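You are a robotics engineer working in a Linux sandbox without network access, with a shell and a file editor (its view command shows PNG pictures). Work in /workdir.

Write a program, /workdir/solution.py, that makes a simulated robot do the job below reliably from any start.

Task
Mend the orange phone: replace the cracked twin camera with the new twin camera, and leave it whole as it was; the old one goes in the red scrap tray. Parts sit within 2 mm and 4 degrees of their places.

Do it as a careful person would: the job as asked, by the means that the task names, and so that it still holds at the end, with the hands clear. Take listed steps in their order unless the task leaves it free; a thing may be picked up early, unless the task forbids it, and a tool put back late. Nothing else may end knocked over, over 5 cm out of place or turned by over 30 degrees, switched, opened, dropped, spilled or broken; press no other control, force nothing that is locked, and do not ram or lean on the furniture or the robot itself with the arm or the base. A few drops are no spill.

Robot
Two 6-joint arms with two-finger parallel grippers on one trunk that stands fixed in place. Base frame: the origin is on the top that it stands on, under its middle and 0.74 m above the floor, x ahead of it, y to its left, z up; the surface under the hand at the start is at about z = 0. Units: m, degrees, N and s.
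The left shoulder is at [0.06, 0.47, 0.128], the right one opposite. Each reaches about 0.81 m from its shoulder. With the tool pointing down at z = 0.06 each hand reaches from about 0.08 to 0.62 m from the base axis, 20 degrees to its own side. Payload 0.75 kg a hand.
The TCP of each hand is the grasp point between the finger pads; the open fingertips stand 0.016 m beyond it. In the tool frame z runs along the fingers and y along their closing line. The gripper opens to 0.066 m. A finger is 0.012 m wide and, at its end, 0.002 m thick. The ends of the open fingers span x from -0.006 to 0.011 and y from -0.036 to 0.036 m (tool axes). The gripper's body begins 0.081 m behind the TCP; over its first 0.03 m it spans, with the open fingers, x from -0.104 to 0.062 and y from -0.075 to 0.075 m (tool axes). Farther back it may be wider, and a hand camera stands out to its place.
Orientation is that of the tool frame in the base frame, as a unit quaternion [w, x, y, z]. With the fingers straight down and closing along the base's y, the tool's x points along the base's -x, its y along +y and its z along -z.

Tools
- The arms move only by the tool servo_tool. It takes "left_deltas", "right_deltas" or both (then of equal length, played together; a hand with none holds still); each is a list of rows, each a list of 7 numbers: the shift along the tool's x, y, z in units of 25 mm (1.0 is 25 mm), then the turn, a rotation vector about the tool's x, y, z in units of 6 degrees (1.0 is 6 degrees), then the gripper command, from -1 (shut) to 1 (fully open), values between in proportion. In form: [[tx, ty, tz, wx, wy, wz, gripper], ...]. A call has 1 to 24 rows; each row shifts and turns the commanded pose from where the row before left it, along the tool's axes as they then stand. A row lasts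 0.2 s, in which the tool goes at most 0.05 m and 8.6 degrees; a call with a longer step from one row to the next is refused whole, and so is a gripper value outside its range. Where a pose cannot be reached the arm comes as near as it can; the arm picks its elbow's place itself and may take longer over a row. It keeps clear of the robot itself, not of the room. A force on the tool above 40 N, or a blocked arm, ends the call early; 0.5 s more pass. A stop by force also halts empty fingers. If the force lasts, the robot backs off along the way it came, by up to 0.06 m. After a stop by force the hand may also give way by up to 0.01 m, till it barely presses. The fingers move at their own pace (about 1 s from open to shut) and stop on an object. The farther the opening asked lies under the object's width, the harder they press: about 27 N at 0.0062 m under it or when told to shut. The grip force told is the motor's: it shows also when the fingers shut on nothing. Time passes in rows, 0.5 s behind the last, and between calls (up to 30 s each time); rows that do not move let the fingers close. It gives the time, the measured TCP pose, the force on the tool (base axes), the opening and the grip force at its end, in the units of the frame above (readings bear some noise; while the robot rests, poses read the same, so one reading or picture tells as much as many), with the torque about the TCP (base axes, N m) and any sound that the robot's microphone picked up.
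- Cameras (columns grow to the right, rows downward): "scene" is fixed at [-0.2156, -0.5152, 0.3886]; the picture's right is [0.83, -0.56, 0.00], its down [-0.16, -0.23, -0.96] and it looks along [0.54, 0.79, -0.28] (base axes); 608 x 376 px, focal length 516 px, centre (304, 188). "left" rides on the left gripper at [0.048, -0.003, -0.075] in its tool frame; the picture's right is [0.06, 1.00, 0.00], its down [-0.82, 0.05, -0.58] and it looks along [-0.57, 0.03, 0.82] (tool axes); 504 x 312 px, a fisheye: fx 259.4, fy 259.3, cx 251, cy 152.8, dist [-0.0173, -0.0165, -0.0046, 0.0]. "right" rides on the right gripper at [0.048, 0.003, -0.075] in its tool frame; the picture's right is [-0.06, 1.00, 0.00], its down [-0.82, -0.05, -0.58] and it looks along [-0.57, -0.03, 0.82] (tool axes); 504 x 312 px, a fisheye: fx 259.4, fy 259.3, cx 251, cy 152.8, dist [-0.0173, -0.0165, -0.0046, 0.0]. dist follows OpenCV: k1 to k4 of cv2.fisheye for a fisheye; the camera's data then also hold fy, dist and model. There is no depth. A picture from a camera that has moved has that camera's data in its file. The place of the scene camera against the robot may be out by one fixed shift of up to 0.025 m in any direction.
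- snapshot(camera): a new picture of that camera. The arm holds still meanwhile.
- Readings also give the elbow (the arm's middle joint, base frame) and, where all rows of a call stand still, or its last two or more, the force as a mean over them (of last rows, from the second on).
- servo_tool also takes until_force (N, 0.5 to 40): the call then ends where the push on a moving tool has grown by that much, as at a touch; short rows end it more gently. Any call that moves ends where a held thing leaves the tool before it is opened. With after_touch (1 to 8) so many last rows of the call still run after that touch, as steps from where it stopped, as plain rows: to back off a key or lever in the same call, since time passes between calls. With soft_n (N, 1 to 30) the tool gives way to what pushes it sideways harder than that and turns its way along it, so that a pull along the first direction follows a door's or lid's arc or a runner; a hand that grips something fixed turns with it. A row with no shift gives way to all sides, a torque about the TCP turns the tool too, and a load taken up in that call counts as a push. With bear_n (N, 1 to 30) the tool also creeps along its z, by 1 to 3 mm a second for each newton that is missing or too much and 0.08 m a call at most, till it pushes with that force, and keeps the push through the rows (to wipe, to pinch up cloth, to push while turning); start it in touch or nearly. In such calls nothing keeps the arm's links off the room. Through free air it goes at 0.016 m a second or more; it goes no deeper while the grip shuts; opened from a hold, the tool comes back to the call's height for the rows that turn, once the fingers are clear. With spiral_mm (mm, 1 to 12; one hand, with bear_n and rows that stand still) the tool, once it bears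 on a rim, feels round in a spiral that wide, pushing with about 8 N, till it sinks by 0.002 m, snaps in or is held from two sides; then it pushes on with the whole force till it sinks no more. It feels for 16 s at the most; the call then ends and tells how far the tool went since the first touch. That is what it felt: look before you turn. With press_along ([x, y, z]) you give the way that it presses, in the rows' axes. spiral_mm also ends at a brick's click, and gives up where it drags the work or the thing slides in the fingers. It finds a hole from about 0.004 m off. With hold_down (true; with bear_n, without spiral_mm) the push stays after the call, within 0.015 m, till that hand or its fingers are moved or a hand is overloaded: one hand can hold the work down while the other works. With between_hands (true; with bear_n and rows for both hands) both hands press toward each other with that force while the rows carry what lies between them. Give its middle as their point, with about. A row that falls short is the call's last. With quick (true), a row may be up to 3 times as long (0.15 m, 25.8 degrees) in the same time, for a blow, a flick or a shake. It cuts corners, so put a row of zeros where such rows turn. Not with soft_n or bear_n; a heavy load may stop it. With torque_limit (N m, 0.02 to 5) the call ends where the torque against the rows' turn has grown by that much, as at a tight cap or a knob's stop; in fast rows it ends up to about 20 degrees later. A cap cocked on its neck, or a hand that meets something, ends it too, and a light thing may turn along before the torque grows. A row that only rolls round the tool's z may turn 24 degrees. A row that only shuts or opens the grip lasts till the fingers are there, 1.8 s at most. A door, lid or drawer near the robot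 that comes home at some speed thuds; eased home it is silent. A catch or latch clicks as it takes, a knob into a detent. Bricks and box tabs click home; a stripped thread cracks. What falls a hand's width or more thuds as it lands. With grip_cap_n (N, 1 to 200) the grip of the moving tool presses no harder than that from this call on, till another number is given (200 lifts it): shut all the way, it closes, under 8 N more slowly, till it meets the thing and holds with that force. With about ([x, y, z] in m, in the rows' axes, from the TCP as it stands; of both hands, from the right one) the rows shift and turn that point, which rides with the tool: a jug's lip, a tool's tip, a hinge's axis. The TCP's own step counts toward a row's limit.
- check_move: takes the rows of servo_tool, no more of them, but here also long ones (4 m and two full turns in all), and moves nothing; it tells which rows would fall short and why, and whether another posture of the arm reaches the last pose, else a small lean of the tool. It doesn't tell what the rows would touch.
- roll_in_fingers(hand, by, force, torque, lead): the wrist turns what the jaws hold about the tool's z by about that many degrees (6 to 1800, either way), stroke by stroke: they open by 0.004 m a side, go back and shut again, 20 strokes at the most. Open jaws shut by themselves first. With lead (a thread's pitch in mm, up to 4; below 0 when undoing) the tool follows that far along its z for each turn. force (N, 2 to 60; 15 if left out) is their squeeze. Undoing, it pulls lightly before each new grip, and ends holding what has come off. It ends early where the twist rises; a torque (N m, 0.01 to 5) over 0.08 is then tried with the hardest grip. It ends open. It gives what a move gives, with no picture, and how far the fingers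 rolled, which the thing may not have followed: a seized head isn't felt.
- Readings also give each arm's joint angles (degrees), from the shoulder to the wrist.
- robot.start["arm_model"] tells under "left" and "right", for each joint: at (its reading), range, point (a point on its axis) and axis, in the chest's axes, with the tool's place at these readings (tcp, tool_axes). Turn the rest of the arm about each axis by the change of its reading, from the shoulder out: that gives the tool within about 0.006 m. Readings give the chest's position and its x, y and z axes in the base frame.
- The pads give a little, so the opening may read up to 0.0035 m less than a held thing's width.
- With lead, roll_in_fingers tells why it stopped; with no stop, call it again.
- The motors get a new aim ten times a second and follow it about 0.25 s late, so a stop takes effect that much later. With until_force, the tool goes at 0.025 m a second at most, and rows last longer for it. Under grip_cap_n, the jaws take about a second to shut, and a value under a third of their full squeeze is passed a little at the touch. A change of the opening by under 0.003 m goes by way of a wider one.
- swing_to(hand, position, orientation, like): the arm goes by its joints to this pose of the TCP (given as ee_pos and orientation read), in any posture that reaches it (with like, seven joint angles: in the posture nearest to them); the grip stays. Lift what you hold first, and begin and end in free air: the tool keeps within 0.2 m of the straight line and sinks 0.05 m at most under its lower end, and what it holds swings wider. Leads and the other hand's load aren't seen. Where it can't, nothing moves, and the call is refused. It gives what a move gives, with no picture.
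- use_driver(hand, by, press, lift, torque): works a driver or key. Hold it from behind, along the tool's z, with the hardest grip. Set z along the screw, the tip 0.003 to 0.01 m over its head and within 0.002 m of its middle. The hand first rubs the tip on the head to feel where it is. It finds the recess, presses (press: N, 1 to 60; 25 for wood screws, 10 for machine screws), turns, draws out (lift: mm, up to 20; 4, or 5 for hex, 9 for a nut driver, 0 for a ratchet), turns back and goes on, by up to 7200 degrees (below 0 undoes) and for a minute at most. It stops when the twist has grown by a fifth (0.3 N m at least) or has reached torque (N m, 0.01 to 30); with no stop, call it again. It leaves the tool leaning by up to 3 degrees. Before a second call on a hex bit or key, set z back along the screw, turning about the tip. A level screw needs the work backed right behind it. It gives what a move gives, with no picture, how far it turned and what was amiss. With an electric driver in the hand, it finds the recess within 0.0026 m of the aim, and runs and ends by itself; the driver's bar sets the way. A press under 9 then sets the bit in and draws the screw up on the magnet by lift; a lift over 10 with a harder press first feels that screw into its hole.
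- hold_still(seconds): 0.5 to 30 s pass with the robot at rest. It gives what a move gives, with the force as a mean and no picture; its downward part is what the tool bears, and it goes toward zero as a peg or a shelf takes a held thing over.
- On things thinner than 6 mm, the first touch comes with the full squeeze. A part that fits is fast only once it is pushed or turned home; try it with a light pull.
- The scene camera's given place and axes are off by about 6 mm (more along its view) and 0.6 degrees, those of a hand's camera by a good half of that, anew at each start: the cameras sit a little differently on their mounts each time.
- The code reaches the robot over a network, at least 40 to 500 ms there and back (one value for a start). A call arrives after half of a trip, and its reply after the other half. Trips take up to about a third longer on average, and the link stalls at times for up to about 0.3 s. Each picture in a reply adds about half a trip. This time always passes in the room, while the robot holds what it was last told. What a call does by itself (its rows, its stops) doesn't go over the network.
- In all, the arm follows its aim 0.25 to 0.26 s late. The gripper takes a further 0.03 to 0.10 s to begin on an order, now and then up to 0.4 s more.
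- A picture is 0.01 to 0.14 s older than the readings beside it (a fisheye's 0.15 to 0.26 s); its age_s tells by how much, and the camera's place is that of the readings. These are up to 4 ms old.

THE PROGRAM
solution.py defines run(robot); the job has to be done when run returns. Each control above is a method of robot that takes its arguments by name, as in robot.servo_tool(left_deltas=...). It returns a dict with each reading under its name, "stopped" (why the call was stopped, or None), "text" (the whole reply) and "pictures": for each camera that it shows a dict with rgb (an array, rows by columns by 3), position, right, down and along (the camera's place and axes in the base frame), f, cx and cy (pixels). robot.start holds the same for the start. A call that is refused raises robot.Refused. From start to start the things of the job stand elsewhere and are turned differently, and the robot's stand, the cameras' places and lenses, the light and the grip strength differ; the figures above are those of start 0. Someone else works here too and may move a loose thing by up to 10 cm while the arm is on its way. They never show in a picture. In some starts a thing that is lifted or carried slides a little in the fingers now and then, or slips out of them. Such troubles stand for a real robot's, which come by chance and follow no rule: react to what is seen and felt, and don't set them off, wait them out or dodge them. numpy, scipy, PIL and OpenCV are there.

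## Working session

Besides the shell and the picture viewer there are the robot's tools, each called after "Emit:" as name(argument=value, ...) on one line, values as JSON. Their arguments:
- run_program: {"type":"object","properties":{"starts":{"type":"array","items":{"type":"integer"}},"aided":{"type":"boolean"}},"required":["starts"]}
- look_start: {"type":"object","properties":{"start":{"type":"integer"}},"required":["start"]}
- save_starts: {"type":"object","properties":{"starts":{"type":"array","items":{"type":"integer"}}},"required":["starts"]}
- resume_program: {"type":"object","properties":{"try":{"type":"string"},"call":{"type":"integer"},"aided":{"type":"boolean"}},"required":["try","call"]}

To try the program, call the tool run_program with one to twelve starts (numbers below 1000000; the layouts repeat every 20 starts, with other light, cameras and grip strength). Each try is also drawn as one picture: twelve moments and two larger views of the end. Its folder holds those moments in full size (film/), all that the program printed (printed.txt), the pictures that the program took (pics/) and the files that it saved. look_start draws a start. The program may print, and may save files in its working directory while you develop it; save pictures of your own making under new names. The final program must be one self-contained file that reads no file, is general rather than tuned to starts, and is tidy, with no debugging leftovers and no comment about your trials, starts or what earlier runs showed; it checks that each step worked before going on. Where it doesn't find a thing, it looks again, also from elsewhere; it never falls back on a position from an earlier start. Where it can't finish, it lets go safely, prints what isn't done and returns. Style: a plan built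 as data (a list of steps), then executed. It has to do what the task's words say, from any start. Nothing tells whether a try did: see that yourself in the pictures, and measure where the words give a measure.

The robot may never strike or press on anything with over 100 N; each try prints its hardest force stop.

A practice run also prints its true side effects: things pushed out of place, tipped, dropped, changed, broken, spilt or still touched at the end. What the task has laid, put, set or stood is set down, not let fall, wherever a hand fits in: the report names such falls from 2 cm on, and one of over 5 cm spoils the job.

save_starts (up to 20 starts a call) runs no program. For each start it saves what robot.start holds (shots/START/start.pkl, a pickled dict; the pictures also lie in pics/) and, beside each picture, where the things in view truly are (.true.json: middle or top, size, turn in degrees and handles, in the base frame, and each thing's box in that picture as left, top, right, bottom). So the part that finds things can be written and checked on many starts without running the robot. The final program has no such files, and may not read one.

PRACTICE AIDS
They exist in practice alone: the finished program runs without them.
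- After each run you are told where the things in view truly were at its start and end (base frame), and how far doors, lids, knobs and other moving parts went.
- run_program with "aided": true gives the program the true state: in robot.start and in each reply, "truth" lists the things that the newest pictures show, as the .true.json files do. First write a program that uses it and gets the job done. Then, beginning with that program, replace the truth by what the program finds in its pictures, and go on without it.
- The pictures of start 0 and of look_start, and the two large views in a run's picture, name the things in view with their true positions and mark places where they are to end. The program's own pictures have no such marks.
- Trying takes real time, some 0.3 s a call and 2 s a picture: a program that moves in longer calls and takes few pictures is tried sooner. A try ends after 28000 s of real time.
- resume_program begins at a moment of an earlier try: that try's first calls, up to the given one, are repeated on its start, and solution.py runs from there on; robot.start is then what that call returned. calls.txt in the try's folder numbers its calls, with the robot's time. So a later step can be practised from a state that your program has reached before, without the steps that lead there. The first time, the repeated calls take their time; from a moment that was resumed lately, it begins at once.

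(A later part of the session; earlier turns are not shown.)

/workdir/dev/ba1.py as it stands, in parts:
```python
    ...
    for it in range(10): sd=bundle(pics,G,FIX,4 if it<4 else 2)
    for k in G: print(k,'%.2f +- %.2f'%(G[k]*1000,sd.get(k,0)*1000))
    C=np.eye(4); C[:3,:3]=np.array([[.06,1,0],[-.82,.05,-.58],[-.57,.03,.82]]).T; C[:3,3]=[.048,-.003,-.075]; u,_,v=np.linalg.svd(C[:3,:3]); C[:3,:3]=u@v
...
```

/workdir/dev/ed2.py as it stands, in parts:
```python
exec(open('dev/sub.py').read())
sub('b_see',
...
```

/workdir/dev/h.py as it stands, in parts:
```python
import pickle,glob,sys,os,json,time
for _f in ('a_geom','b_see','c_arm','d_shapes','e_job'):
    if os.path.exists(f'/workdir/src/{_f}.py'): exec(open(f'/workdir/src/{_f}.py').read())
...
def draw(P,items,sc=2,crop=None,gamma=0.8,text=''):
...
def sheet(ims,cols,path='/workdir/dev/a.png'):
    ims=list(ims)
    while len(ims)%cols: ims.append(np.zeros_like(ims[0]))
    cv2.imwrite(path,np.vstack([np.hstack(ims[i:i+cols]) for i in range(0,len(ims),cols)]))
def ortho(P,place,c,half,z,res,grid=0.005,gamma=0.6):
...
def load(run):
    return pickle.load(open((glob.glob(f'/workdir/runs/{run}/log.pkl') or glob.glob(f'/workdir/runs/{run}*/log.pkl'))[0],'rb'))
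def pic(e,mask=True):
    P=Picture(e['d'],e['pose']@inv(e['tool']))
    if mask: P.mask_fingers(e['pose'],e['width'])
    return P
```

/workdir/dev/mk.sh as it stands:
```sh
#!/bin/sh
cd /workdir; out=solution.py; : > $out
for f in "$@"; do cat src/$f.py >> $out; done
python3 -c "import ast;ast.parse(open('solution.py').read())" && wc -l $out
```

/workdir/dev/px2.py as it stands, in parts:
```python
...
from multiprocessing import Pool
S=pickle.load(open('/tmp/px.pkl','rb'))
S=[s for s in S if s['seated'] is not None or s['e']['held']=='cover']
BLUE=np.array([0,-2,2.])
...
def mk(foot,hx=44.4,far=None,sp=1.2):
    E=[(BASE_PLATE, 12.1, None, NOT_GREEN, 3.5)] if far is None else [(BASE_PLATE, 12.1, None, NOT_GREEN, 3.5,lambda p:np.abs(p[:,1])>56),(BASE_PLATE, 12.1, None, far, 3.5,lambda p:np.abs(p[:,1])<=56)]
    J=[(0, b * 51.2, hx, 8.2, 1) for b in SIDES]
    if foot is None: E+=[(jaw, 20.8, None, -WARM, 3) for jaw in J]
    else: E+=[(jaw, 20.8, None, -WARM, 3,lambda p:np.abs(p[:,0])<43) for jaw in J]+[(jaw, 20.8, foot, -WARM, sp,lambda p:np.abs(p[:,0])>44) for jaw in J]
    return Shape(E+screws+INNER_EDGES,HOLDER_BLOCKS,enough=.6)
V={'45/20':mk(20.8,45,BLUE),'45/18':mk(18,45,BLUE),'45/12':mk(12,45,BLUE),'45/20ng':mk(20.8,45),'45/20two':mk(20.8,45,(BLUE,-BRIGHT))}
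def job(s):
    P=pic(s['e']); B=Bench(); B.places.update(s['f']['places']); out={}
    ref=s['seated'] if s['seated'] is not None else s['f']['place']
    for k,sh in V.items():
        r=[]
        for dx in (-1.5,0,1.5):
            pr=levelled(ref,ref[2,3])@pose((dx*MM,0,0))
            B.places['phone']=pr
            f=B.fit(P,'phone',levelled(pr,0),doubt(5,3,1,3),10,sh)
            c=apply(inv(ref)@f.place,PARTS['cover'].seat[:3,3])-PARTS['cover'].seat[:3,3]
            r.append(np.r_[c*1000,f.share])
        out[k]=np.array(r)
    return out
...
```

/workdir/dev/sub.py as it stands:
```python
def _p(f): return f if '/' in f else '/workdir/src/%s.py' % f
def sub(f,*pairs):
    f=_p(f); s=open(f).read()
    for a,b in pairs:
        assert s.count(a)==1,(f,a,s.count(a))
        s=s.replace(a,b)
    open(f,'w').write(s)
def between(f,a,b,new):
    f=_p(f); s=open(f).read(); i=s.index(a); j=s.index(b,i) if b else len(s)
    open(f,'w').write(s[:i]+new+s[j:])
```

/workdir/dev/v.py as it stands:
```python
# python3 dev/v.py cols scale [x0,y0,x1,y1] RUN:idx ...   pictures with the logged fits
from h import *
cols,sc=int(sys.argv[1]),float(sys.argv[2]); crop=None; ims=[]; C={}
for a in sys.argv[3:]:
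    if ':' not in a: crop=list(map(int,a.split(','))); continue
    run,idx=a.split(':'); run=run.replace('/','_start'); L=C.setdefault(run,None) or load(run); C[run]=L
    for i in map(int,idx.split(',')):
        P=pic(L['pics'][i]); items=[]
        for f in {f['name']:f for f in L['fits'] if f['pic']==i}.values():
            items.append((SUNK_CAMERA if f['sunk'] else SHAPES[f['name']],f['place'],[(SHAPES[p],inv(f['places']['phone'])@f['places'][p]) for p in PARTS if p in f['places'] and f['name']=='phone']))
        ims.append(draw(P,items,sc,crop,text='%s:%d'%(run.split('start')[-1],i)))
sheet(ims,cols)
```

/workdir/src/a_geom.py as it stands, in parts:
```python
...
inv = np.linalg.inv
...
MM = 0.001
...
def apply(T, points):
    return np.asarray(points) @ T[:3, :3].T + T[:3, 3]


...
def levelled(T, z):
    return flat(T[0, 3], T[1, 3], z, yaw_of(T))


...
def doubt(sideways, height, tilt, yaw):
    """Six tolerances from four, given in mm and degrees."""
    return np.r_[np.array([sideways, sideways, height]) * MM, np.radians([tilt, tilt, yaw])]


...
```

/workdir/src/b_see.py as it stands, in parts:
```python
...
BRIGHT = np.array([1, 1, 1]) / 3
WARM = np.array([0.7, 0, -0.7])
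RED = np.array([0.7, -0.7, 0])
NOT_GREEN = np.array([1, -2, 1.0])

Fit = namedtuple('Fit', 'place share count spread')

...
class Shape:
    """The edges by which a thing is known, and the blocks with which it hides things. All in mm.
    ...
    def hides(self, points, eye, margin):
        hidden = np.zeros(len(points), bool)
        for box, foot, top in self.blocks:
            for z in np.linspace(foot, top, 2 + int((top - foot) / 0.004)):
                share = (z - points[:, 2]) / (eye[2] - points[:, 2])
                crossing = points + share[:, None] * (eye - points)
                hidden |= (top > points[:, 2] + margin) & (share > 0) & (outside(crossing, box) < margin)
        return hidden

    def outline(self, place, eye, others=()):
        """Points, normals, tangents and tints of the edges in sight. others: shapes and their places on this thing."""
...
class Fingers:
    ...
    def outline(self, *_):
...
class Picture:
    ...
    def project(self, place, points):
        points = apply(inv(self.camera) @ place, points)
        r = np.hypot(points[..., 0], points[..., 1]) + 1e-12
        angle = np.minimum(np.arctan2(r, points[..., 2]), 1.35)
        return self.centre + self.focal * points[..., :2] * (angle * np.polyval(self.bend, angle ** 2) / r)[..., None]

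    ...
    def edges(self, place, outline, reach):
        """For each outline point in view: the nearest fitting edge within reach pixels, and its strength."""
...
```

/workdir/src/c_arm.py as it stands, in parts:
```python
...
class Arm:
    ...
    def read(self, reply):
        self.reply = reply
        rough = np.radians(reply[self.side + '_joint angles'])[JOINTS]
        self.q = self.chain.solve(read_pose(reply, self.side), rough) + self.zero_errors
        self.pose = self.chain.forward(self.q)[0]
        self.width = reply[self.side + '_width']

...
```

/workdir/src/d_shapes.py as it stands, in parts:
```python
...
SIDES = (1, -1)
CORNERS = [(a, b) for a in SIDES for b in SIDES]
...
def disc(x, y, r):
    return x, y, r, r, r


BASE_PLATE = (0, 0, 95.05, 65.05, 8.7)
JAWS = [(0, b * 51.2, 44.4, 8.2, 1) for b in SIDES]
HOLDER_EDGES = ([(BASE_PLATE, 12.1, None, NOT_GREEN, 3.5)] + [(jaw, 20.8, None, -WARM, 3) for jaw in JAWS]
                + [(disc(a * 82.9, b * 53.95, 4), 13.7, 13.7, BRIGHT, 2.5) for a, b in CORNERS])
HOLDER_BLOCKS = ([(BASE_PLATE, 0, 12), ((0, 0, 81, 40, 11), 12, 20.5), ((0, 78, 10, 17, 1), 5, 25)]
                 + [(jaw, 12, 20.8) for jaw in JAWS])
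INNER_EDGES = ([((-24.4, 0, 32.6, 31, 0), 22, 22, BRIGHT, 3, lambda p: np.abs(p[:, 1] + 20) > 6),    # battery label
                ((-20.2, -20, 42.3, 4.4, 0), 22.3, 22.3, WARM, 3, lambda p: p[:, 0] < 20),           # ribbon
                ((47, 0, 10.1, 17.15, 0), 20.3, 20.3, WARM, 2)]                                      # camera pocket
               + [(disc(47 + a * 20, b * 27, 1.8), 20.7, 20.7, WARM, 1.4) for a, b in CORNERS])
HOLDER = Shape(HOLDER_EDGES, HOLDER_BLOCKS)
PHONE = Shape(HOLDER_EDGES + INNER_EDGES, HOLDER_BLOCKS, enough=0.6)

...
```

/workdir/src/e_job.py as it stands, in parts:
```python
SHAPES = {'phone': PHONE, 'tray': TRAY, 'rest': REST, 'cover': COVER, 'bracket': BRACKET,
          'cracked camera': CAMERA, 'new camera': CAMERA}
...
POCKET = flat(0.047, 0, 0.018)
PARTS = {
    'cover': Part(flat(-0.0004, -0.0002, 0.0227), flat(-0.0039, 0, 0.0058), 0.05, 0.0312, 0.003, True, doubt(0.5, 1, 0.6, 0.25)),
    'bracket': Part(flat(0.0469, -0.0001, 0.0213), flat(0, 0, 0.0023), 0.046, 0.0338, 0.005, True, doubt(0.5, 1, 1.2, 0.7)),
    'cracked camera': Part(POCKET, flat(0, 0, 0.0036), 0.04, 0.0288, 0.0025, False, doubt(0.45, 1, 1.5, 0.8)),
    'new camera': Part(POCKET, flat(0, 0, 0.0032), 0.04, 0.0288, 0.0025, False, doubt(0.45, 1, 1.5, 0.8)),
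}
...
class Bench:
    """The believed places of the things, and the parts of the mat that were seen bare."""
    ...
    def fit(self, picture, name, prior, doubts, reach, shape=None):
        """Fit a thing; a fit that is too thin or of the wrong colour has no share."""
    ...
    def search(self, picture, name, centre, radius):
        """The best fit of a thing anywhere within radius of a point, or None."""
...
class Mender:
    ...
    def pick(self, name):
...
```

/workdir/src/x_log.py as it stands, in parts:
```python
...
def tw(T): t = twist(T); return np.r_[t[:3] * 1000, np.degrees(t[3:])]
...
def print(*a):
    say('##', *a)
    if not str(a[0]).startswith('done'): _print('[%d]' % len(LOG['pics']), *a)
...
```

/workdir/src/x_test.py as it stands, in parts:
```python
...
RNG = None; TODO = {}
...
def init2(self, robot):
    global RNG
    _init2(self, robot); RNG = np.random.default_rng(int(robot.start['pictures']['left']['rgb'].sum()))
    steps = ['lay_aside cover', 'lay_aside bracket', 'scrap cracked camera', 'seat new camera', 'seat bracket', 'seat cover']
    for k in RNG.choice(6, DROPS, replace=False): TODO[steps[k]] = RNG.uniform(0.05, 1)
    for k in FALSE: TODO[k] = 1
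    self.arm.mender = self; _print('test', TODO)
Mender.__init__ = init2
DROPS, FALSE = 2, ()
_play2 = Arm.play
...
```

```bash
cd /workdir/dev; cat > px3.py <<'E'
from px2 import *
ims=[]
for run,i in (('013_start13',6),('013_start15',6),('017_start32',7),('017_start24',7)):
    s=[s for s in S if s['run']==run and s['i']==i][0]; P=pic(s['e']); B=Bench(); B.places.update(s['f']['places'])
    pr=levelled(s['seated'],s['seated'][2,3]); old=B.places['phone']; B.places['phone']=pr
    f=B.fit(P,'phone',levelled(pr,0),doubt(5,3,1,3),10,V['45/20ng'])
    print(run,f.share,s['f']['share'],tw(inv(old)@pr))
    ims.append(draw(P,[(V['45/20ng'],f.place,[(SHAPES[p],inv(pr)@B.places[p]) for p in PARTS])],1.6))
sheet(ims,2)
E
python3 px3.py
```

```text
013_start13 0.6363636363636364 0.6683937823834197 [-0.3  -0.23  1.04  0.    0.   -0.14]
013_start15 0.6217391304347826 0.6758241758241759 [ 0.22 -0.3   1.09  0.    0.   -0.11]
017_start32 0.5238095238095238 0.7 [-0.26  3.62  1.35  0.    0.   -0.09]
017_start24 0.745945945945946 0.9193548387096774 [-0.25  0.18  0.88  0.    0.   -0.4 ]
```

View /workdir/dev/a.png

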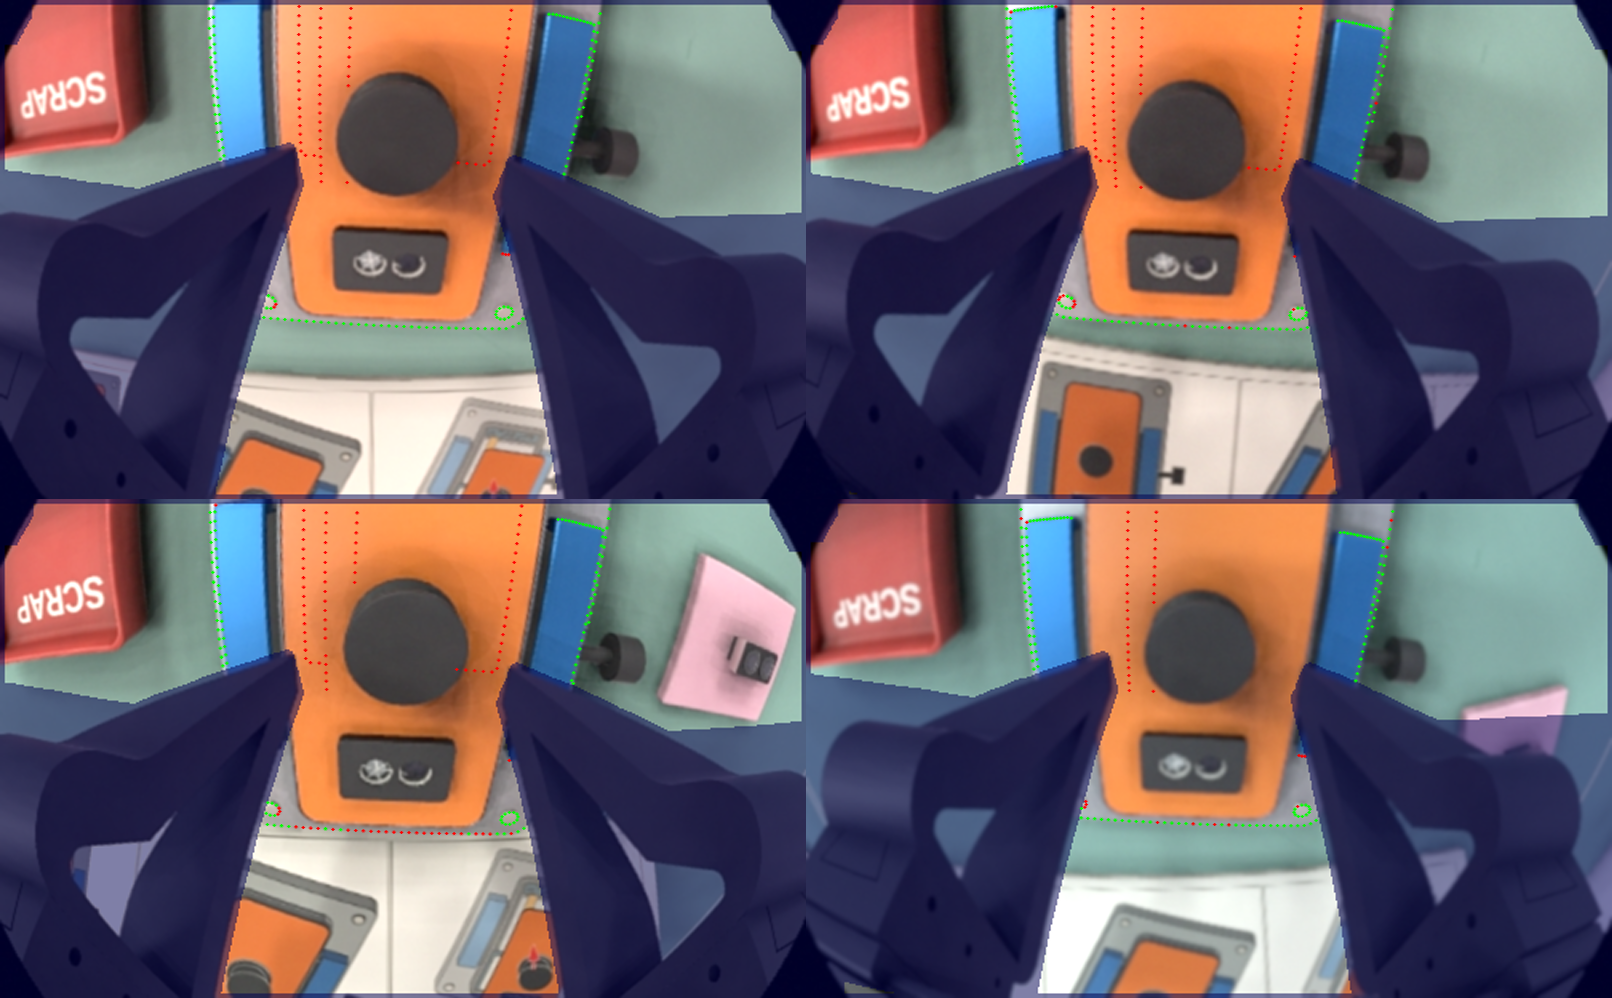

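```bash
cd /workdir; cp -r src old/src3; python3 - <<'E'
exec(open('dev/sub.py').read())
sub('b_see',("hidden |= (top > points[:, 2] + margin) &","hidden |= (top > points[:, 2] + 0.5 * MM) &"))
s=open('dev/px2.py').read()
import re
s=re.sub(r"V=\{.*\}\n","V={'ng':mk(20.8,45),'ng+blue':mk(20.8,45,(NOT_GREEN,BLUE)),'ng2':mk(20.8,45,sp=2)}\n",s,count=1)
open('dev/px2.py','w').write(s)
E
cd dev; OMP_NUM_THREADS=1 timeout 570 python3 px2.py
```

```text
ng seated 110 mean [ 0.02 -0.14 -0.08  0.91] sd [0.11 0.13 0.12 0.06] x95/max [0.2  0.48] ptp x [0.01 0.06 0.34] minshare 0.68
ng held 91 mean [ 0.02 -0.    0.01  0.98] sd [0.24 0.07 0.04 0.02] x95/max [0.64 0.8 ] ptp x [0.01 0.05 0.18] minshare 0.91
ng+blue seated 110 mean [ 0.02 -0.14 -0.07  0.92] sd [0.11 0.13 0.12 0.06] x95/max [0.2  0.49] ptp x [0.01 0.06 0.32] minshare 0.66
ng+blue held 91 mean [ 0.02 -0.    0.01  0.98] sd [0.24 0.07 0.04 0.02] x95/max [0.64 0.8 ] ptp x [0.01 0.05 0.18] minshare 0.91
ng2 seated 110 mean [ 0.   -0.14 -0.07  0.91] sd [0.29 0.13 0.11 0.07] x95/max [0.2  4.66] ptp x [0.02 0.08 4.5 ] minshare 0.66
ng2 held 91 mean [ 0.02 -0.01  0.01  0.98] sd [0.23 0.07 0.04 0.02] x95/max [0.62 0.72] ptp x [0.02 0.05 0.15] minshare 0.90
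017_start32 7 lay_aside.pick.approach [np.float64(0.68), np.float64(0.68), np.float64(0.68)]
017_start32 50 seat.measure [np.float64(0.68), np.float64(0.66), np.float64(0.66)]
```

```bash
cd /workdir/dev; cat > px4.py <<'E'
from h import *
S=pickle.load(open('/tmp/px.pkl','rb'))
J=[(0, b * 51.2, 44.4, 8.2, 1) for b in SIDES]
ends=Shape([(jaw, 20.8, 20.8, -WARM, 1.2,lambda p:np.abs(p[:,0])>44.3) for jaw in J],HOLDER_BLOCKS)
rows=[]
for s in S:
    pl=s['seated'] if s['seated'] is not None else s['f']['place']
    if s['seated'] is None and (s['e']['held']=='cover' or s['f']['share']<.85): continue
    P=pic(s['e']); eye=apply(inv(pl),P.camera[:3,3])
    ol=ends.outline(pl,P.camera[:3,3],[(SHAPES[p],inv(s['f']['places']['phone'])@s['f']['places'][p]) for p in PARTS])
    p,f,a,st=P.edges(pl,ol,4)
    if not len(p): continue
    at=P.project(pl,p); n=np.c_[np.sign(p[:,0]),0*p[:,:2]]; sc=((P.project(pl,p+n*MM)-at)*a).sum(1); d=((f-at)*a).sum(1)/sc
    for sx in (1,-1):
        for sy in (1,-1):
            m=(np.sign(p[:,0])==sx)&(np.sign(p[:,1])==sy)&(st>6)
            if m.sum()>4: rows.append((sx*np.sign(pl[0,0]),sy*np.sign(pl[0,0]),(eye[0]*sx-.0444)/(eye[2]-.0208),np.median(d[m]),s['seated'] is not None))
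R=np.array(rows)
for sx in (1,-1):
  for sy in (1,-1):
    for lo,hi in ((-9,-1),(-1,-.6),(-.6,-.4),(-.4,-.2),(-.2,0),(0,.05),(.05,.1),(.1,.15),(.15,.3),(.3,9)):
        m=(R[:,0]==sx)&(R[:,1]==sy)&(R[:,2]>lo)&(R[:,2]<=hi)
        if m.sum()>2: print('far' if sx>0 else 'near',sy,lo,hi,m.sum(),'%.2f +- %.2f'%(np.median(R[m,3]),R[m,3].std()))
E
python3 px4.py
```

```text
far 1 -1 -0.6 3 -0.23 +- 0.21
far 1 -0.6 -0.4 218 0.00 +- 0.07
far 1 -0.4 -0.2 158 0.07 +- 0.07
far -1 -0.6 -0.4 218 -0.03 +- 0.08
far -1 -0.4 -0.2 158 -0.01 +- 0.08
near 1 -0.2 0 13 0.52 +- 0.10
near 1 0 0.05 66 0.69 +- 0.10
near 1 0.05 0.1 31 0.75 +- 0.09
near -1 0 0.05 61 0.42 +- 0.10
near -1 0.05 0.1 31 0.50 +- 0.14
```

```bash
cd /workdir/dev; python3 - <<'E'
s=open('px2.py').read()
a=s.index('def mk('); b=s.index('def job')
s=s[:a]+'''J=[(-0.3, b * 51.2, 44.7, 8.2, 1) for b in SIDES]
def mk(sp,far=None,plate=NOT_GREEN):
    E=[(BASE_PLATE, 12.1, None, plate, 3.5)] if far is None else [(BASE_PLATE, 12.1, None, NOT_GREEN, 3.5,lambda p:np.abs(p[:,1])>56),(BASE_PLATE, 12.1, None, far, 3.5,lambda p:np.abs(p[:,1])<=56)]
    E+=[(jaw, 20.8, None, -WARM, 3) for jaw in J]+[(jaw, 20.8, 20.8, -WARM, sp,lambda p:np.abs(p[:,0])>44.2) for jaw in J]
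    return Shape(E+screws+INNER_EDGES,HOLDER_BLOCKS,enough=.6)
MID=np.array([.7,-2,1.3])
V={'1.2':mk(1.2),'1.2far':mk(1.2,MID),'1.2all':mk(1.2,plate=MID),'1.2all.8':mk(1.2,plate=np.array([.8,-2,1.2]))}
'''+s[b:]
s=s.replace('(-1.5,0,1.5)','(-3,-1.5,0,3)')
open('px2.py','w').write(s)
E
OMP_NUM_THREADS=1 timeout 570 python3 px2.py
```

```text
1.2 seated 110 mean [ 0.02 -0.12 -0.08  0.92] sd [0.26 0.12 0.16 0.07] x95/max [0.2  4.93] ptp x [0.02 0.17 4.81] minshare 0.64
1.2 held 91 mean [ 0.02 -0.    0.01  0.97] sd [0.26 0.07 0.04 0.02] x95/max [0.67 1.48] ptp x [0.01 0.1  1.43] minshare 0.71
1.2far seated 110 mean [ 0.03 -0.1  -0.05  0.94] sd [0.1  0.09 0.11 0.04] x95/max [0.2  0.28] ptp x [0.02 0.13 0.33] minshare 0.71
1.2far held 91 mean [ 0.02 -0.    0.02  0.97] sd [0.26 0.07 0.04 0.02] x95/max [0.66 1.48] ptp x [0.02 0.07 1.43] minshare 0.71
1.2all seated 110 mean [ 0.02 -0.14 -0.09  0.87] sd [0.11 0.12 0.15 0.09] x95/max [0.22 0.47] ptp x [0.02 0.12 0.3 ] minshare 0.66
1.2all held 91 mean [ 0.04 -0.42 -0.09  0.95] sd [0.27 0.23 0.07 0.05] x95/max [0.68 1.89] ptp x [0.02 0.05 1.27] minshare 0.73
1.2all.8 seated 110 mean [ 0.03 -0.16 -0.11  0.89] sd [0.11 0.12 0.14 0.08] x95/max [0.22 0.47] ptp x [0.02 0.18 0.72] minshare 0.59
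1.2all.8 held 91 mean [ 0.04 -0.33 -0.07  0.97] sd [0.26 0.17 0.06 0.03] x95/max [0.69 1.27] ptp x [0.02 0.08 1.31] minshare 0.72
013_start13 6 lay_aside.pick.approach [np.float64(0.68), np.float64(0.98), np.float64(0.79), np.float64(0.87)]
013_start13 49 seat.line_up.measure [np.float64(0.96), np.float64(0.96), np.float64(0.95), np.float64(0.72)]
013_start13 52 seat.measure [np.float64(0.64), np.float64(0.95), np.float64(0.77), np.float64(0.9)]
013_start15 6 lay_aside.pick.approach [np.float64(0.71), np.float64(0.91), np.float64(0.84), np.float64(0.87)]
017_start21 7 lay_aside.pick.approach [np.float64(0.8), np.float64(0.84), np.float64(0.66), np.float64(0.73)]
017_start21 9 lay_aside.pick.measure [np.float64(0.83), np.float64(0.71), np.float64(0.71), np.float64(0.81)]
017_start21 52 seat.measure [np.float64(0.77), np.float64(0.85), np.float64(0.7), np.float64(0.73)]
017_start31 47 seat.line_up.measure [np.float64(0.71), np.float64(0.71), np.float64(0.96), np.float64(0.98)]
017_start32 7 lay_aside.pick.approach [np.float64(0.67), np.float64(0.82), np.float64(0.69), np.float64(0.59)]
017_start32 50 seat.measure [np.float64(0.69), np.float64(0.83), np.float64(0.74), np.float64(0.74)]
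018_start41 7 lay_aside.pick.approach.approach [np.float64(0.68), np.float64(0.85), np.float64(0.67), np.float64(0.71)]
018_start41 8 lay_aside.pick.measure [np.float64(0.79), np.float64(0.84), np.float64(0.68), np.float64(0.71)]
018_start41 64 seat.measure [np.float64(0.72), np.float64(0.85), np.float64(0.68), np.float64(0.68)]
018_start41 65 seat.pick.approach.approach [np.float64(0.87), np.float64(0.86), np.float64(0.67), np.float64(0.73)]
018_start41 66 seat.pick.measure [np.float64(0.78), np.float64(0.85), np.float64(0.68), np.float64(0.73)]
018_start41 73 seat.measure [np.float64(0.73), np.float64(0.84), np.float64(0.68), np.float64(0.72)]
```

```bash
cd /workdir; python3 - <<'E'
exec(open('dev/sub.py').read())
between('d_shapes','BASE_PLATE = ','HOLDER_BLOCKS','''BASE_PLATE = (0, 0, 95.05, 65.05, 8.7)
JAWS = [(-0.3, b * 51.2, 44.7, 8.2, 1) for b in SIDES]
HOLDER_EDGES = ([(BASE_PLATE, 12.1, None, NOT_GREEN, 3.5, lambda p: np.abs(p[:, 1]) > 56),
                 (BASE_PLATE, 12.1, None, MAUVE, 3.5, lambda p: np.abs(p[:, 1]) <= 56)]
                + [(jaw, 20.8, None, -WARM, 3) for jaw in JAWS]
                + [(disc(a * 82.9, b * 53.95, 4), 13.7, 13.7, BRIGHT, 2.5) for a, b in CORNERS])
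JAW_ENDS = [(jaw, 20.8, 20.8, -WARM, 1.2, lambda p: np.abs(p[:, 0]) > 44.2) for jaw in JAWS]
''')
sub('d_shapes',("PHONE = Shape(HOLDER_EDGES + INNER_EDGES,","PHONE = Shape(HOLDER_EDGES + JAW_ENDS + INNER_EDGES,"))
sub('b_see',("NOT_GREEN = np.array([1, -2, 1.0])\n","NOT_GREEN = np.array([1, -2, 1.0])\nMAUVE = np.array([0.7, -2, 1.3])\n"))
E
cd dev; cat > px5.py <<'E'
# compare new model against logged fits: phone fits at pocket, and searches
from h import *
from multiprocessing import Pool
S=pickle.load(open('/tmp/px.pkl','rb'))
S=[s for s in S if s['run']>'016' and s['seated'] is None and s['e']['held']!='cover']
def job(s):
    P=pic(s['e']); B=Bench(); B.places.update(s['f']['places'])
    f=B.fit(P,'phone',s['f']['prior'],doubt(5,3,1,3),10)
    return np.r_[(apply(inv(s['f']['place'])@f.place,POCKET[:3,3])-POCKET[:3,3])*1000,f.share,s['f']['share']]
def srch(d):
    L=pickle.load(open(d+'/log.pkl','rb')); out=[]
    for i,e in enumerate(L['pics'][:8]):
        if 'survey' in e['tag']:
            old=[f['share'] for f in L['fits'] if f['pic']==i and f['name']=='phone']
            f=Bench().search(pic(e),'phone',e['pose'][:3,3],0.25)
            out.append('%s>%s'%('%.2f'%old[0] if old else '--','%.2f'%f.share if f else '--'))
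    return d.split('/')[-1],' '.join(out)
if __name__=='__main__':
    p=Pool(2); A=np.array(p.map(job,S)); print(len(A),A.mean(0),A.std(0),abs(A).max(0),A.min(0))
    for r in p.map(srch,sorted(glob.glob('/workdir/runs/01[378]_start*'))): print(*r)
E
OMP_NUM_THREADS=1 timeout 570 python3 px5.py
```

```text
231 [-0.01 -0.01 -0.    0.96  0.94] [0.03 0.02 0.03 0.04 0.05] [0.07 0.08 0.11 1.   1.  ] [-0.07 -0.08 -0.08  0.77  0.71]
013_start13 0.93>0.90 0.96>0.95 0.92>0.89 0.98>0.97 0.98>0.96
013_start14 0.97>0.95 0.95>0.95 0.96>0.94 0.99>0.98 0.98>0.97
013_start15 0.96>0.90 0.89>0.90 0.88>0.92 0.97>0.96 0.89>0.95
013_start16 0.91>0.72 0.80>0.81 0.83>0.88 0.98>0.98 0.99>0.98
013_start17 0.94>0.94 0.94>0.94 0.93>0.92 0.97>0.97 0.99>0.98
013_start18 0.97>0.96 0.93>0.93 0.96>0.96 0.97>0.97 0.96>0.96
013_start19 0.88>0.87 0.85>0.86 0.89>0.89 0.95>0.93 0.83>0.77
013_start27 -->-- 0.96>0.95 0.94>0.94 0.99>0.99 0.95>0.90
017_start21 0.91>0.88 0.87>0.93 0.82>0.80 0.98>0.97 0.98>0.97
017_start22 0.89>0.87 0.87>0.83 0.74>0.88 0.97>0.96 0.77>0.74
017_start23 0.95>0.91 0.97>0.92 0.97>0.98 0.99>0.99 0.96>0.94
017_start24 0.86>0.86 0.87>0.88 0.80>0.80 0.95>0.94 0.95>0.94
017_start25 0.90>0.92 0.86>0.88 0.95>0.97 0.98>0.96 0.92>0.89
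017_start26 0.95>0.94 0.94>0.94 0.93>0.94 0.98>0.97 0.95>0.93
017_start28 0.92>0.90 0.89>0.90 0.87>0.90 0.93>0.90 0.89>0.88
017_start29 0.86>0.83 0.86>0.88 0.76>0.85 0.97>0.96 0.90>0.90
017_start31 0.95>0.94 0.91>0.90 0.96>0.96 0.99>0.97 0.94>0.96
017_start32 -->-- 0.74>0.74 0.77>0.87 0.85>0.90 -->0.86
018_start41 0.95>0.93 0.96>0.97 -->-- 0.99>0.98 0.97>0.97
018_start46 0.91>0.90 0.93>0.92 0.90>0.91 0.96>0.96 0.80>0.78
```

```bash
cd /workdir; python3 - <<'E'
exec(open('dev/sub.py').read())
sub('x_test',("for k in RNG.choice(6, DROPS, replace=False):","for k in DROPS:"),("DROPS, FALSE = 2, ()","DROPS, FALSE = (2, 3), ()"))
E
dev/mk.sh a_geom b_see c_arm d_shapes e_job x_log x_test
```

```text
1229 solution.py
```

Emit:
run_program(starts=[42], aided=true)

```text
start 42: the program ran to its end; ended at 268 s after 188 calls; force stops 0; side effects: none; picture: runs/019_start42/film.png
truly, at the start (base frame, m): new twin camera middle [0.374, 0.226, 0.019], turned -118.0 degrees; camera bracket middle [0.397, 0.1, 0.024], turned -90.0 degrees; orange phone cover middle [0.35, 0.1, 0.031], turned -90.0 degrees; cracked twin camera middle [0.397, 0.1, 0.022], turned -90.0 degrees; scrap top [0.31, -0.055, 0.004], turned -90.0 degrees; red scrap tray middle [0.31, -0.055, 0.011], turned -90.0 degrees; camera rest middle [0.374, 0.226, 0.008], turned -118.0 degrees; front shell middle [0.395, -0.288, 0.019], turned -90.0 degrees; rubber keypad middle [0.27, -0.288, 0.017], turned -90.0 degrees; camera leaflet middle [0.596, 0.084, 0.133], turned -97.0 degrees; front parts board middle [0.35, -0.335, 0.008], turned -90.0 degrees; logic board middle [0.395, -0.382, 0.017], turned -90.0 degrees; small display middle [0.27, -0.382, 0.017], turned -90.0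 degrees
truly, at the end (base frame, m): new twin camera middle [0.374, 0.226, 0.019], turned -118.0 degrees; camera bracket middle [0.205, 0.102, 0.003], turned -90.0 degrees; orange phone cover middle [0.22, 0.231, 0.009], turned -90.0 degrees; cracked twin camera middle [0.382, 0.08, 0.024], turned -88.0 degrees; scrap top [0.31, -0.055, 0.004], turned -90.0 degrees; camera rest middle [0.374, 0.226, 0.008], turned -118.0 degrees; red scrap tray middle [0.31, -0.055, 0.011], turned -90.0 degrees; small display middle [0.27, -0.382, 0.017], turned -90.0 degrees; logic board middle [0.395, -0.382, 0.017], turned -90.0 degrees; front parts board middle [0.35, -0.335, 0.008], turned -90.0 degrees; rubber keypad middle [0.27, -0.288, 0.017], turned -90.0 degrees; front shell middle [0.395, -0.288, 0.019], turned -90.0 degrees; keypad phone leaflet middle [0.609, -0.52, 0.133], turned -90.0 degrees; slim battery middle [0.27, -0.647, 0.018], turned -90.0 degrees; camera leaflet middle [0.596, 0.084, 0.133], turned -97.0 degrees; rear parts board middle [0.35, -0.705, 0.008], turned -90.0 degrees
test {'scrap cracked camera': 0.20714842198387723, 'seat new camera': 0.8771751067151913}
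[17] take the bracket off: stopped in row 6 (left hand): the held thing left the tool; the commanded pose is now the measured one
[28] put the cracked camera in the scrap tray: TEST drop of the cracked camera at [364.3   44.69  54.32] None
[34] put the cracked camera in the scrap tray: the fingers read 0.0 mm on the cracked camera
[37] put the cracked camera in the scrap tray: the fingers read 0.0 mm on the cracked camera
[40] put the cracked camera in the scrap tray: the fingers read 0.1 mm on the cracked camera
[45] put the cracked camera in the scrap tray: the cracked camera does not show where it was seen
[49] put the cracked camera in the scrap tray: a pose is out of reach
[49] NOT DONE: put the cracked camera in the scrap tray; put the new camera in; put the bracket back; put the cover back; clear the hand away
pics 49 calls 134 time 267.8
```

```bash
cd /workdir; awk '/^14 /,/^49 /' runs/019_start42/trace.txt | cut -c1-200; python3 dev/v.py 3 1.1 019/42:27,28,29,30,32,33
```

```text
14 lay_aside.pick.measure t=59 tips [401.95 104.74  32.38] w 46.4 Fz 6.2
    fit phone 0.98/110 [-0.68  0.03  1.06 -0.21  0.26  0.04] 
    fit bracket 0.99/121 [ 0.12 -0.04 -0.28  0.3  -0.27  0.25] home [ 0.12 -0.04 -0.28  0.3  -0.27  0.25]
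  settle True 17
15 lay_aside.pick.measure t=78 tips [399.97 104.5   24.02] w 46.4 Fz -2.1
    fit phone 0.99/105 [-0.17 -0.1   1.33  0.05  0.28  0.03] 
    fit bracket 0.98/116 [ 0.08  0.01 -0.25  0.25 -0.39  0.19] home [ 0.08  0.01 -0.25  0.25 -0.39  0.19]
  !! lay_aside.pick.grip.play2 {'heard': 'pop'} heard: pop
16 lay_aside.pick t=82 tips [400.38 103.65  29.98] w 34.0 Fz -6.7
    truth camera bracket [397, 99, 30] -90.0 1
    fit bracket 1.00/112 [-0.28  0.34  0.23 -0.32  0.11 -0.11] home [ 0.38 -0.33  5.75 -0.62 -0.66  0.09]
  !! lay_aside.set_down.travel.move.play2 {'stopped': 'stopped in row 6 (left hand): the held thing left the tool; the commanded pose is now the measured one', 'stopped in row 6 (left hand)': 'the hel
## take the bracket off: stopped in row 6 (left hand): the held thing left the tool; the commanded pose is now the measured one
17 lay_aside.choose_spot t=91 tips [191.89 101.72 120.57] w 9.9 Fz -0.7
    truth camera bracket [352, 100, 25] -89.0 0
18 lay_aside.pick.approach.approach t=94 tips [338.1  106.52  59.06] w 45.9 Fz 0.0
    fit bracket 0.51/62 [-1.03 -0.48  7.18 -0.69 -4.6  -1.02] 
    search bracket ('0.95/124', array([355.58, 103.32,  23.4 ,   0.31,   0.77,   1.58]))
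19 lay_aside.pick.approach.approach t=97 tips [354.45 102.86  50.04] w 45.9 Fz -2.5
    fit bracket 0.94/118 [-0.24 -0.04  0.09 -0.3   0.13 -0.08] 
  settle True 0
20 lay_aside.pick.measure t=99 tips [356.45 102.97  33.55] w 45.9 Fz 5.9
    fit bracket 0.88/105 [ 0.16  0.02 -0.16 -0.22 -0.21 -0.26] 
  settle True 8
21 lay_aside.pick.measure t=109 tips [356.09 102.83  26.22] w 45.9 Fz -3.1
    fit bracket 0.89/105 [-0.02 -0.14  0.05 -0.06 -0.15 -0.04] 
22 lay_aside.pick t=113 tips [357.16 102.01  33.5 ] w 34.0 Fz -8.0
    truth camera bracket [353, 98, 32] -89.0 1
    fit bracket 0.99/113 [ 0.09 -0.48  0.13  0.69 -0.87  0.39] 
23 lay_aside.locate t=127 tips [210.43 108.23  51.93] w 46.0 Fz -9.0
    truth camera bracket [205, 102, 3] -90.0 0
    fit bracket 0.99/139 [ 1.08 -2.87  0.12 -0.44  0.48 -0.37] 
## done: take the bracket off
24 scrap.pick.approach.approach t=129 tips [400.11 103.38  50.1 ] w 40.1 Fz -1.9
    fit phone 0.96/177 [ 0.27 -0.19  0.95 -0.04  0.16 -0.02] 
    fit cracked camera 0.80/70 [-0.17 -0.01  0.05 -0.   -0.    0.23] home [-0.17 -0.01  0.05 -0.   -0.    0.23]
  settle True 1
25 scrap.pick.measure t=132 tips [399.5  103.42  29.23] w 40.1 Fz -2.5
    fit phone 0.94/164 [-0.27  0.09  1.2   0.06  0.23 -0.06] 
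    fit cracked camera 0.66/58 [-0.3  -0.01  0.05  0.03  0.    0.39] home [-0.3  -0.01  0.05  0.03  0.    0.39]
  settle True 7
26 scrap.pick.measure t=142 tips [399.44 103.81  23.01] w 40.1 Fz -0.9
    fit phone 0.87/142 [ 0.11 -0.06  1.14  0.16  0.15  0.16] 
    fit cracked camera 0.66/58 [-0.3   0.06  0.03  0.02  0.01  0.31] home [-0.3   0.06  0.03  0.02  0.01  0.31]
27 scrap.pick t=145 tips [399.86 102.88  28.98] w 28.8 Fz -4.9
    truth cracked twin camera [398, 99, 28] -90.0 1
    fit cracked camera 0.75/43 [ 0.26  0.    1.16 -0.01  0.02  0.02] home [ 0.37 -1.    7.07 -0.34 -0.34  0.23]
## put the cracked camera in the scrap tray: TEST drop of the cracked camera at [364.3   44.69  54.32] None
28 scrap.pick.approach.approach t=154 tips [363.2   44.89  58.14] w 40.1 Fz -7.9
    truth cracked twin camera [382, 80, 24] -88.0 0
    fit cracked camera 0.00/15 [-1.01  0.01 -0.    0.   -0.   -0.33] 
    search cracked camera ('0.81/71', array([ 339.27,  107.61,    6.19,   -0.95,    1.87, -179.09]))
29 scrap.pick.approach.approach t=156 tips [340.6  107.01  53.84] w 40.1 Fz -1.8
    fit cracked camera 0.40/35 [-1.72 -0.61 -0.01 -0.   -0.   -0.48] 
    search cracked camera ('0.83/73', array([ 315.32,  103.59,   23.68,   -9.75,   -0.16, -179.32]))
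30 scrap.pick.approach.approach t=159 tips [316.08 104.07  52.  ] w 40.1 Fz -2.6
    fit cracked camera 0.80/70 [ 0.44 -0.81 -0.03  0.    0.04  0.3 ] 
    search cracked camera None
31 scrap.pick.approach.approach t=161 tips [315.34 102.82  52.6 ] w 40.1 Fz -0.7
    fit cracked camera 0.80/70 [-0.35  0.2  -0.   -0.    0.03 -0.21] 
    search cracked camera None
  settle True 0
32 scrap.pick.measure t=164 tips [316.48 102.56  32.14] w 40.1 Fz 5.5
    fit cracked camera 0.70/62 [-0.27 -0.26 -0.1   0.01  0.18 -0.21] 
  settle True 2
33 scrap.pick.measure t=168 tips [314.93 102.99  24.82] w 40.1 Fz -1.2
    fit cracked camera 0.75/66 [-0.24  0.16 -0.12  0.01  0.25  0.25] 
## put the cracked camera in the scrap tray: the fingers read 0.0 mm on the cracked camera
34 scrap.pick.approach.approach t=174 tips [314.17 104.69  53.83] w 40.0 Fz -2.4
    fit cracked camera 0.78/69 [ 0.41 -0.07  0.01 -0.    0.    0.14] 
    search cracked camera None
  settle True 0
35 scrap.pick.measure t=177 tips [315.06 101.69  33.74] w 40.0 Fz 5.3
    fit cracked camera 0.78/69 [-0.56 -0.34 -0.1   0.02  0.17  0.04] 
  settle True 1
36 scrap.pick.measure t=180 tips [314.93 102.73  25.23] w 40.0 Fz -3.4
    fit cracked camera 0.73/64 [ 0.39  0.37 -0.09  0.06  0.22 -0.26] 
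## put the cracked camera in the scrap tray: the fingers read 0.0 mm on the cracked camera
37 scrap.pick.approach.approach t=185 tips [315.07 103.21  54.32] w 39.9 Fz -3.2
    fit cracked camera 0.78/69 [ 0.45 -0.09 -0.01 -0.    0.02  0.25] 
    search cracked camera None
  settle True 0
38 scrap.pick.measure t=188 tips [315.39 102.53  32.82] w 39.9 Fz 5.7
    fit cracked camera 0.75/66 [-0.47  0.07 -0.07  0.02  0.12  0.21] 
  settle True 9
39 scrap.pick.measure t=199 tips [314.6  102.92  25.5 ] w 39.9 Fz -0.6
    fit cracked camera 0.72/63 [-0.13  0.15 -0.09  0.06  0.19 -0.41] 
## put the cracked camera in the scrap tray: the fingers read 0.1 mm on the cracked camera
40 scrap.pick.approach.approach t=205 tips [315.35 102.06  55.02] w 40.1 Fz -6.2
    fit cracked camera 0.80/70 [ 0.27 -0.28  0.02  0.01 -0.01  0.12] 
    search cracked camera ('0.81/62', array([302.39,  81.2 ,  42.91,  -1.15,   3.15,  90.23]))
41 scrap.pick.approach.approach t=210 tips [302.97  79.93  68.14] w 40.1 Fz -8.7
    fit cracked camera 0.00/34 [-2.3  -0.09 -0.    0.01 -0.01 -0.22] 
    search cracked camera ('0.74/65', array([323.41,  70.01, -10.84,  -5.94,   6.87,  91.17]))
42 scrap.pick.approach.approach t=212 tips [321.55  71.32  49.44] w 40.1 Fz 5.3
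    fit cracked camera 0.34/30 [-0.06 -0.93 -0.01  0.01  0.   -0.98] 
    search cracked camera ('0.89/78', array([320.73, 130.29,  -7.74,   3.66,  -7.27,   0.15]))
43 scrap.pick.approach.approach t=215 tips [322.01  86.93  50.1 ] w 40.1 Fz -1.1
    fit cracked camera 0.50/44 [ 1.16  3.04 -0.04  0.02  0.06  0.61] 
    search cracked camera ('0.80/70', array([ 326.74,  102.71,   20.85,   -0.96,    2.08, -179.03]))
44 scrap.pick.approach.approach t=221 tips [302.11  69.99  55.24] w 40.1 Fz -1.4
    fit cracked camera 0.00/14 [0.39 1.28 0.   0.   0.   0.2 ] 
    search cracked camera ('0.80/70', array([326.52,  69.23,   1.39, -11.75,  10.07,  89.88]))
## put the cracked camera in the scrap tray: the cracked camera does not show where it was seen
45 scrap.pick.approach.approach t=232 tips [271.49  55.99  56.74] w 40.2 Fz -1.4
    fit cracked camera 0.00/0 [ 0. -0.  0.  0.  0. -0.] 
    search cracked camera ('0.76/67', array([242.31, 110.14,  20.65,   0.66,  -0.51,  -0.25]))
46 scrap.pick.approach.approach t=242 tips [281.01 153.38  40.73] w 40.2 Fz -1.9
    fit cracked camera 0.00/12 [-1.91  4.58 -0.01 -0.01 -0.01  0.19] 
    search cracked camera ('0.77/68', array([282.86, 117.71,  35.66,   8.95,  -3.39,   2.21]))
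47 scrap.pick.approach.approach t=254 tips [301.34 119.59  46.75] w 40.2 Fz -3.7
    fit cracked camera 0.43/34 [ 1.53  1.98 -0.01  0.01  0.01 -1.58] 
    search cracked camera ('0.81/71', array([326.29,  53.08,   2.67,   2.45, -12.49,  96.54]))
48 scrap.pick.approach.approach t=262 tips [252.69  61.39  46.73] w 40.2 Fz -3.6
    fit cracked camera 0.00/0 [ 0.  0.  0.  0.  0. -0.] 
    search cracked camera None
## put the cracked camera in the scrap tray: a pose is out of reach
## NOT DONE: put the cracked camera in the scrap tray; put the new camera in; put the bracket back; put the cover back; clear the hand away
zero errors [ 0.    0.12  0.07 -1.92  0.17 -6.23]
```

View /workdir/dev/a.png

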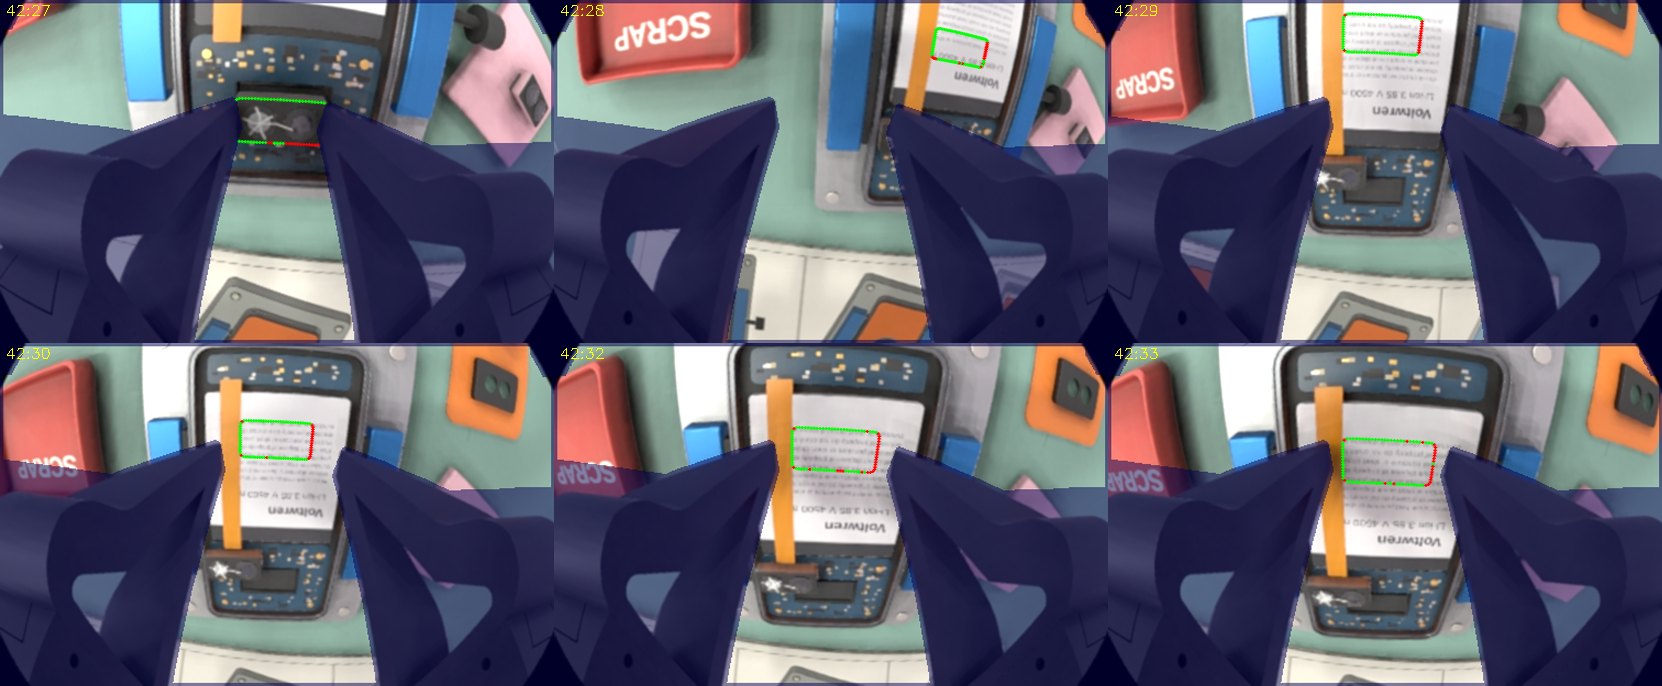

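```bash
cd /workdir/dev; cat > cam1.py <<'E'
from h import *
ims=[]
for run in ('019_start42','017_start21','017_start25','013_start16','018_start46'):
    L=load(run); row=[]; got={}
    for f in L['fits']:
        if 'camera' in f['name'] and f['pic']>=0 and f['share']>.45:
            e=L['pics'][f['pic']]; got.setdefault((f['name'],e['tag'].replace('approach.approach','approach')),f)
    for k in (('cracked camera','scrap.pick.approach'),('cracked camera','scrap.approach'),('cracked camera','scrap.locate'),('new camera','seat.pick.approach'),('new camera','seat.pick.measure'),('new camera','seat.approach'),('new camera','seat.measure')):
        if k in got: f=got[k]; row.append(ortho(pic(L['pics'][f['pic']]),f['place'],(0,0),(.015,.02),.006,.00018,grid=0,gamma=.6))
    if len(row)==7: ims+=row
L=load('019_start42')
for i in (29,30,32,33,41,42,43):
    e=L['pics'][i]; ph=e['places']['phone']; ims.append(ortho(pic(e),ph,(.032,-.02),(.015,.02),.027,.00018,grid=0,gamma=.6))
sheet(ims,7)
E
python3 cam1.py
```

```text
(no output)
```

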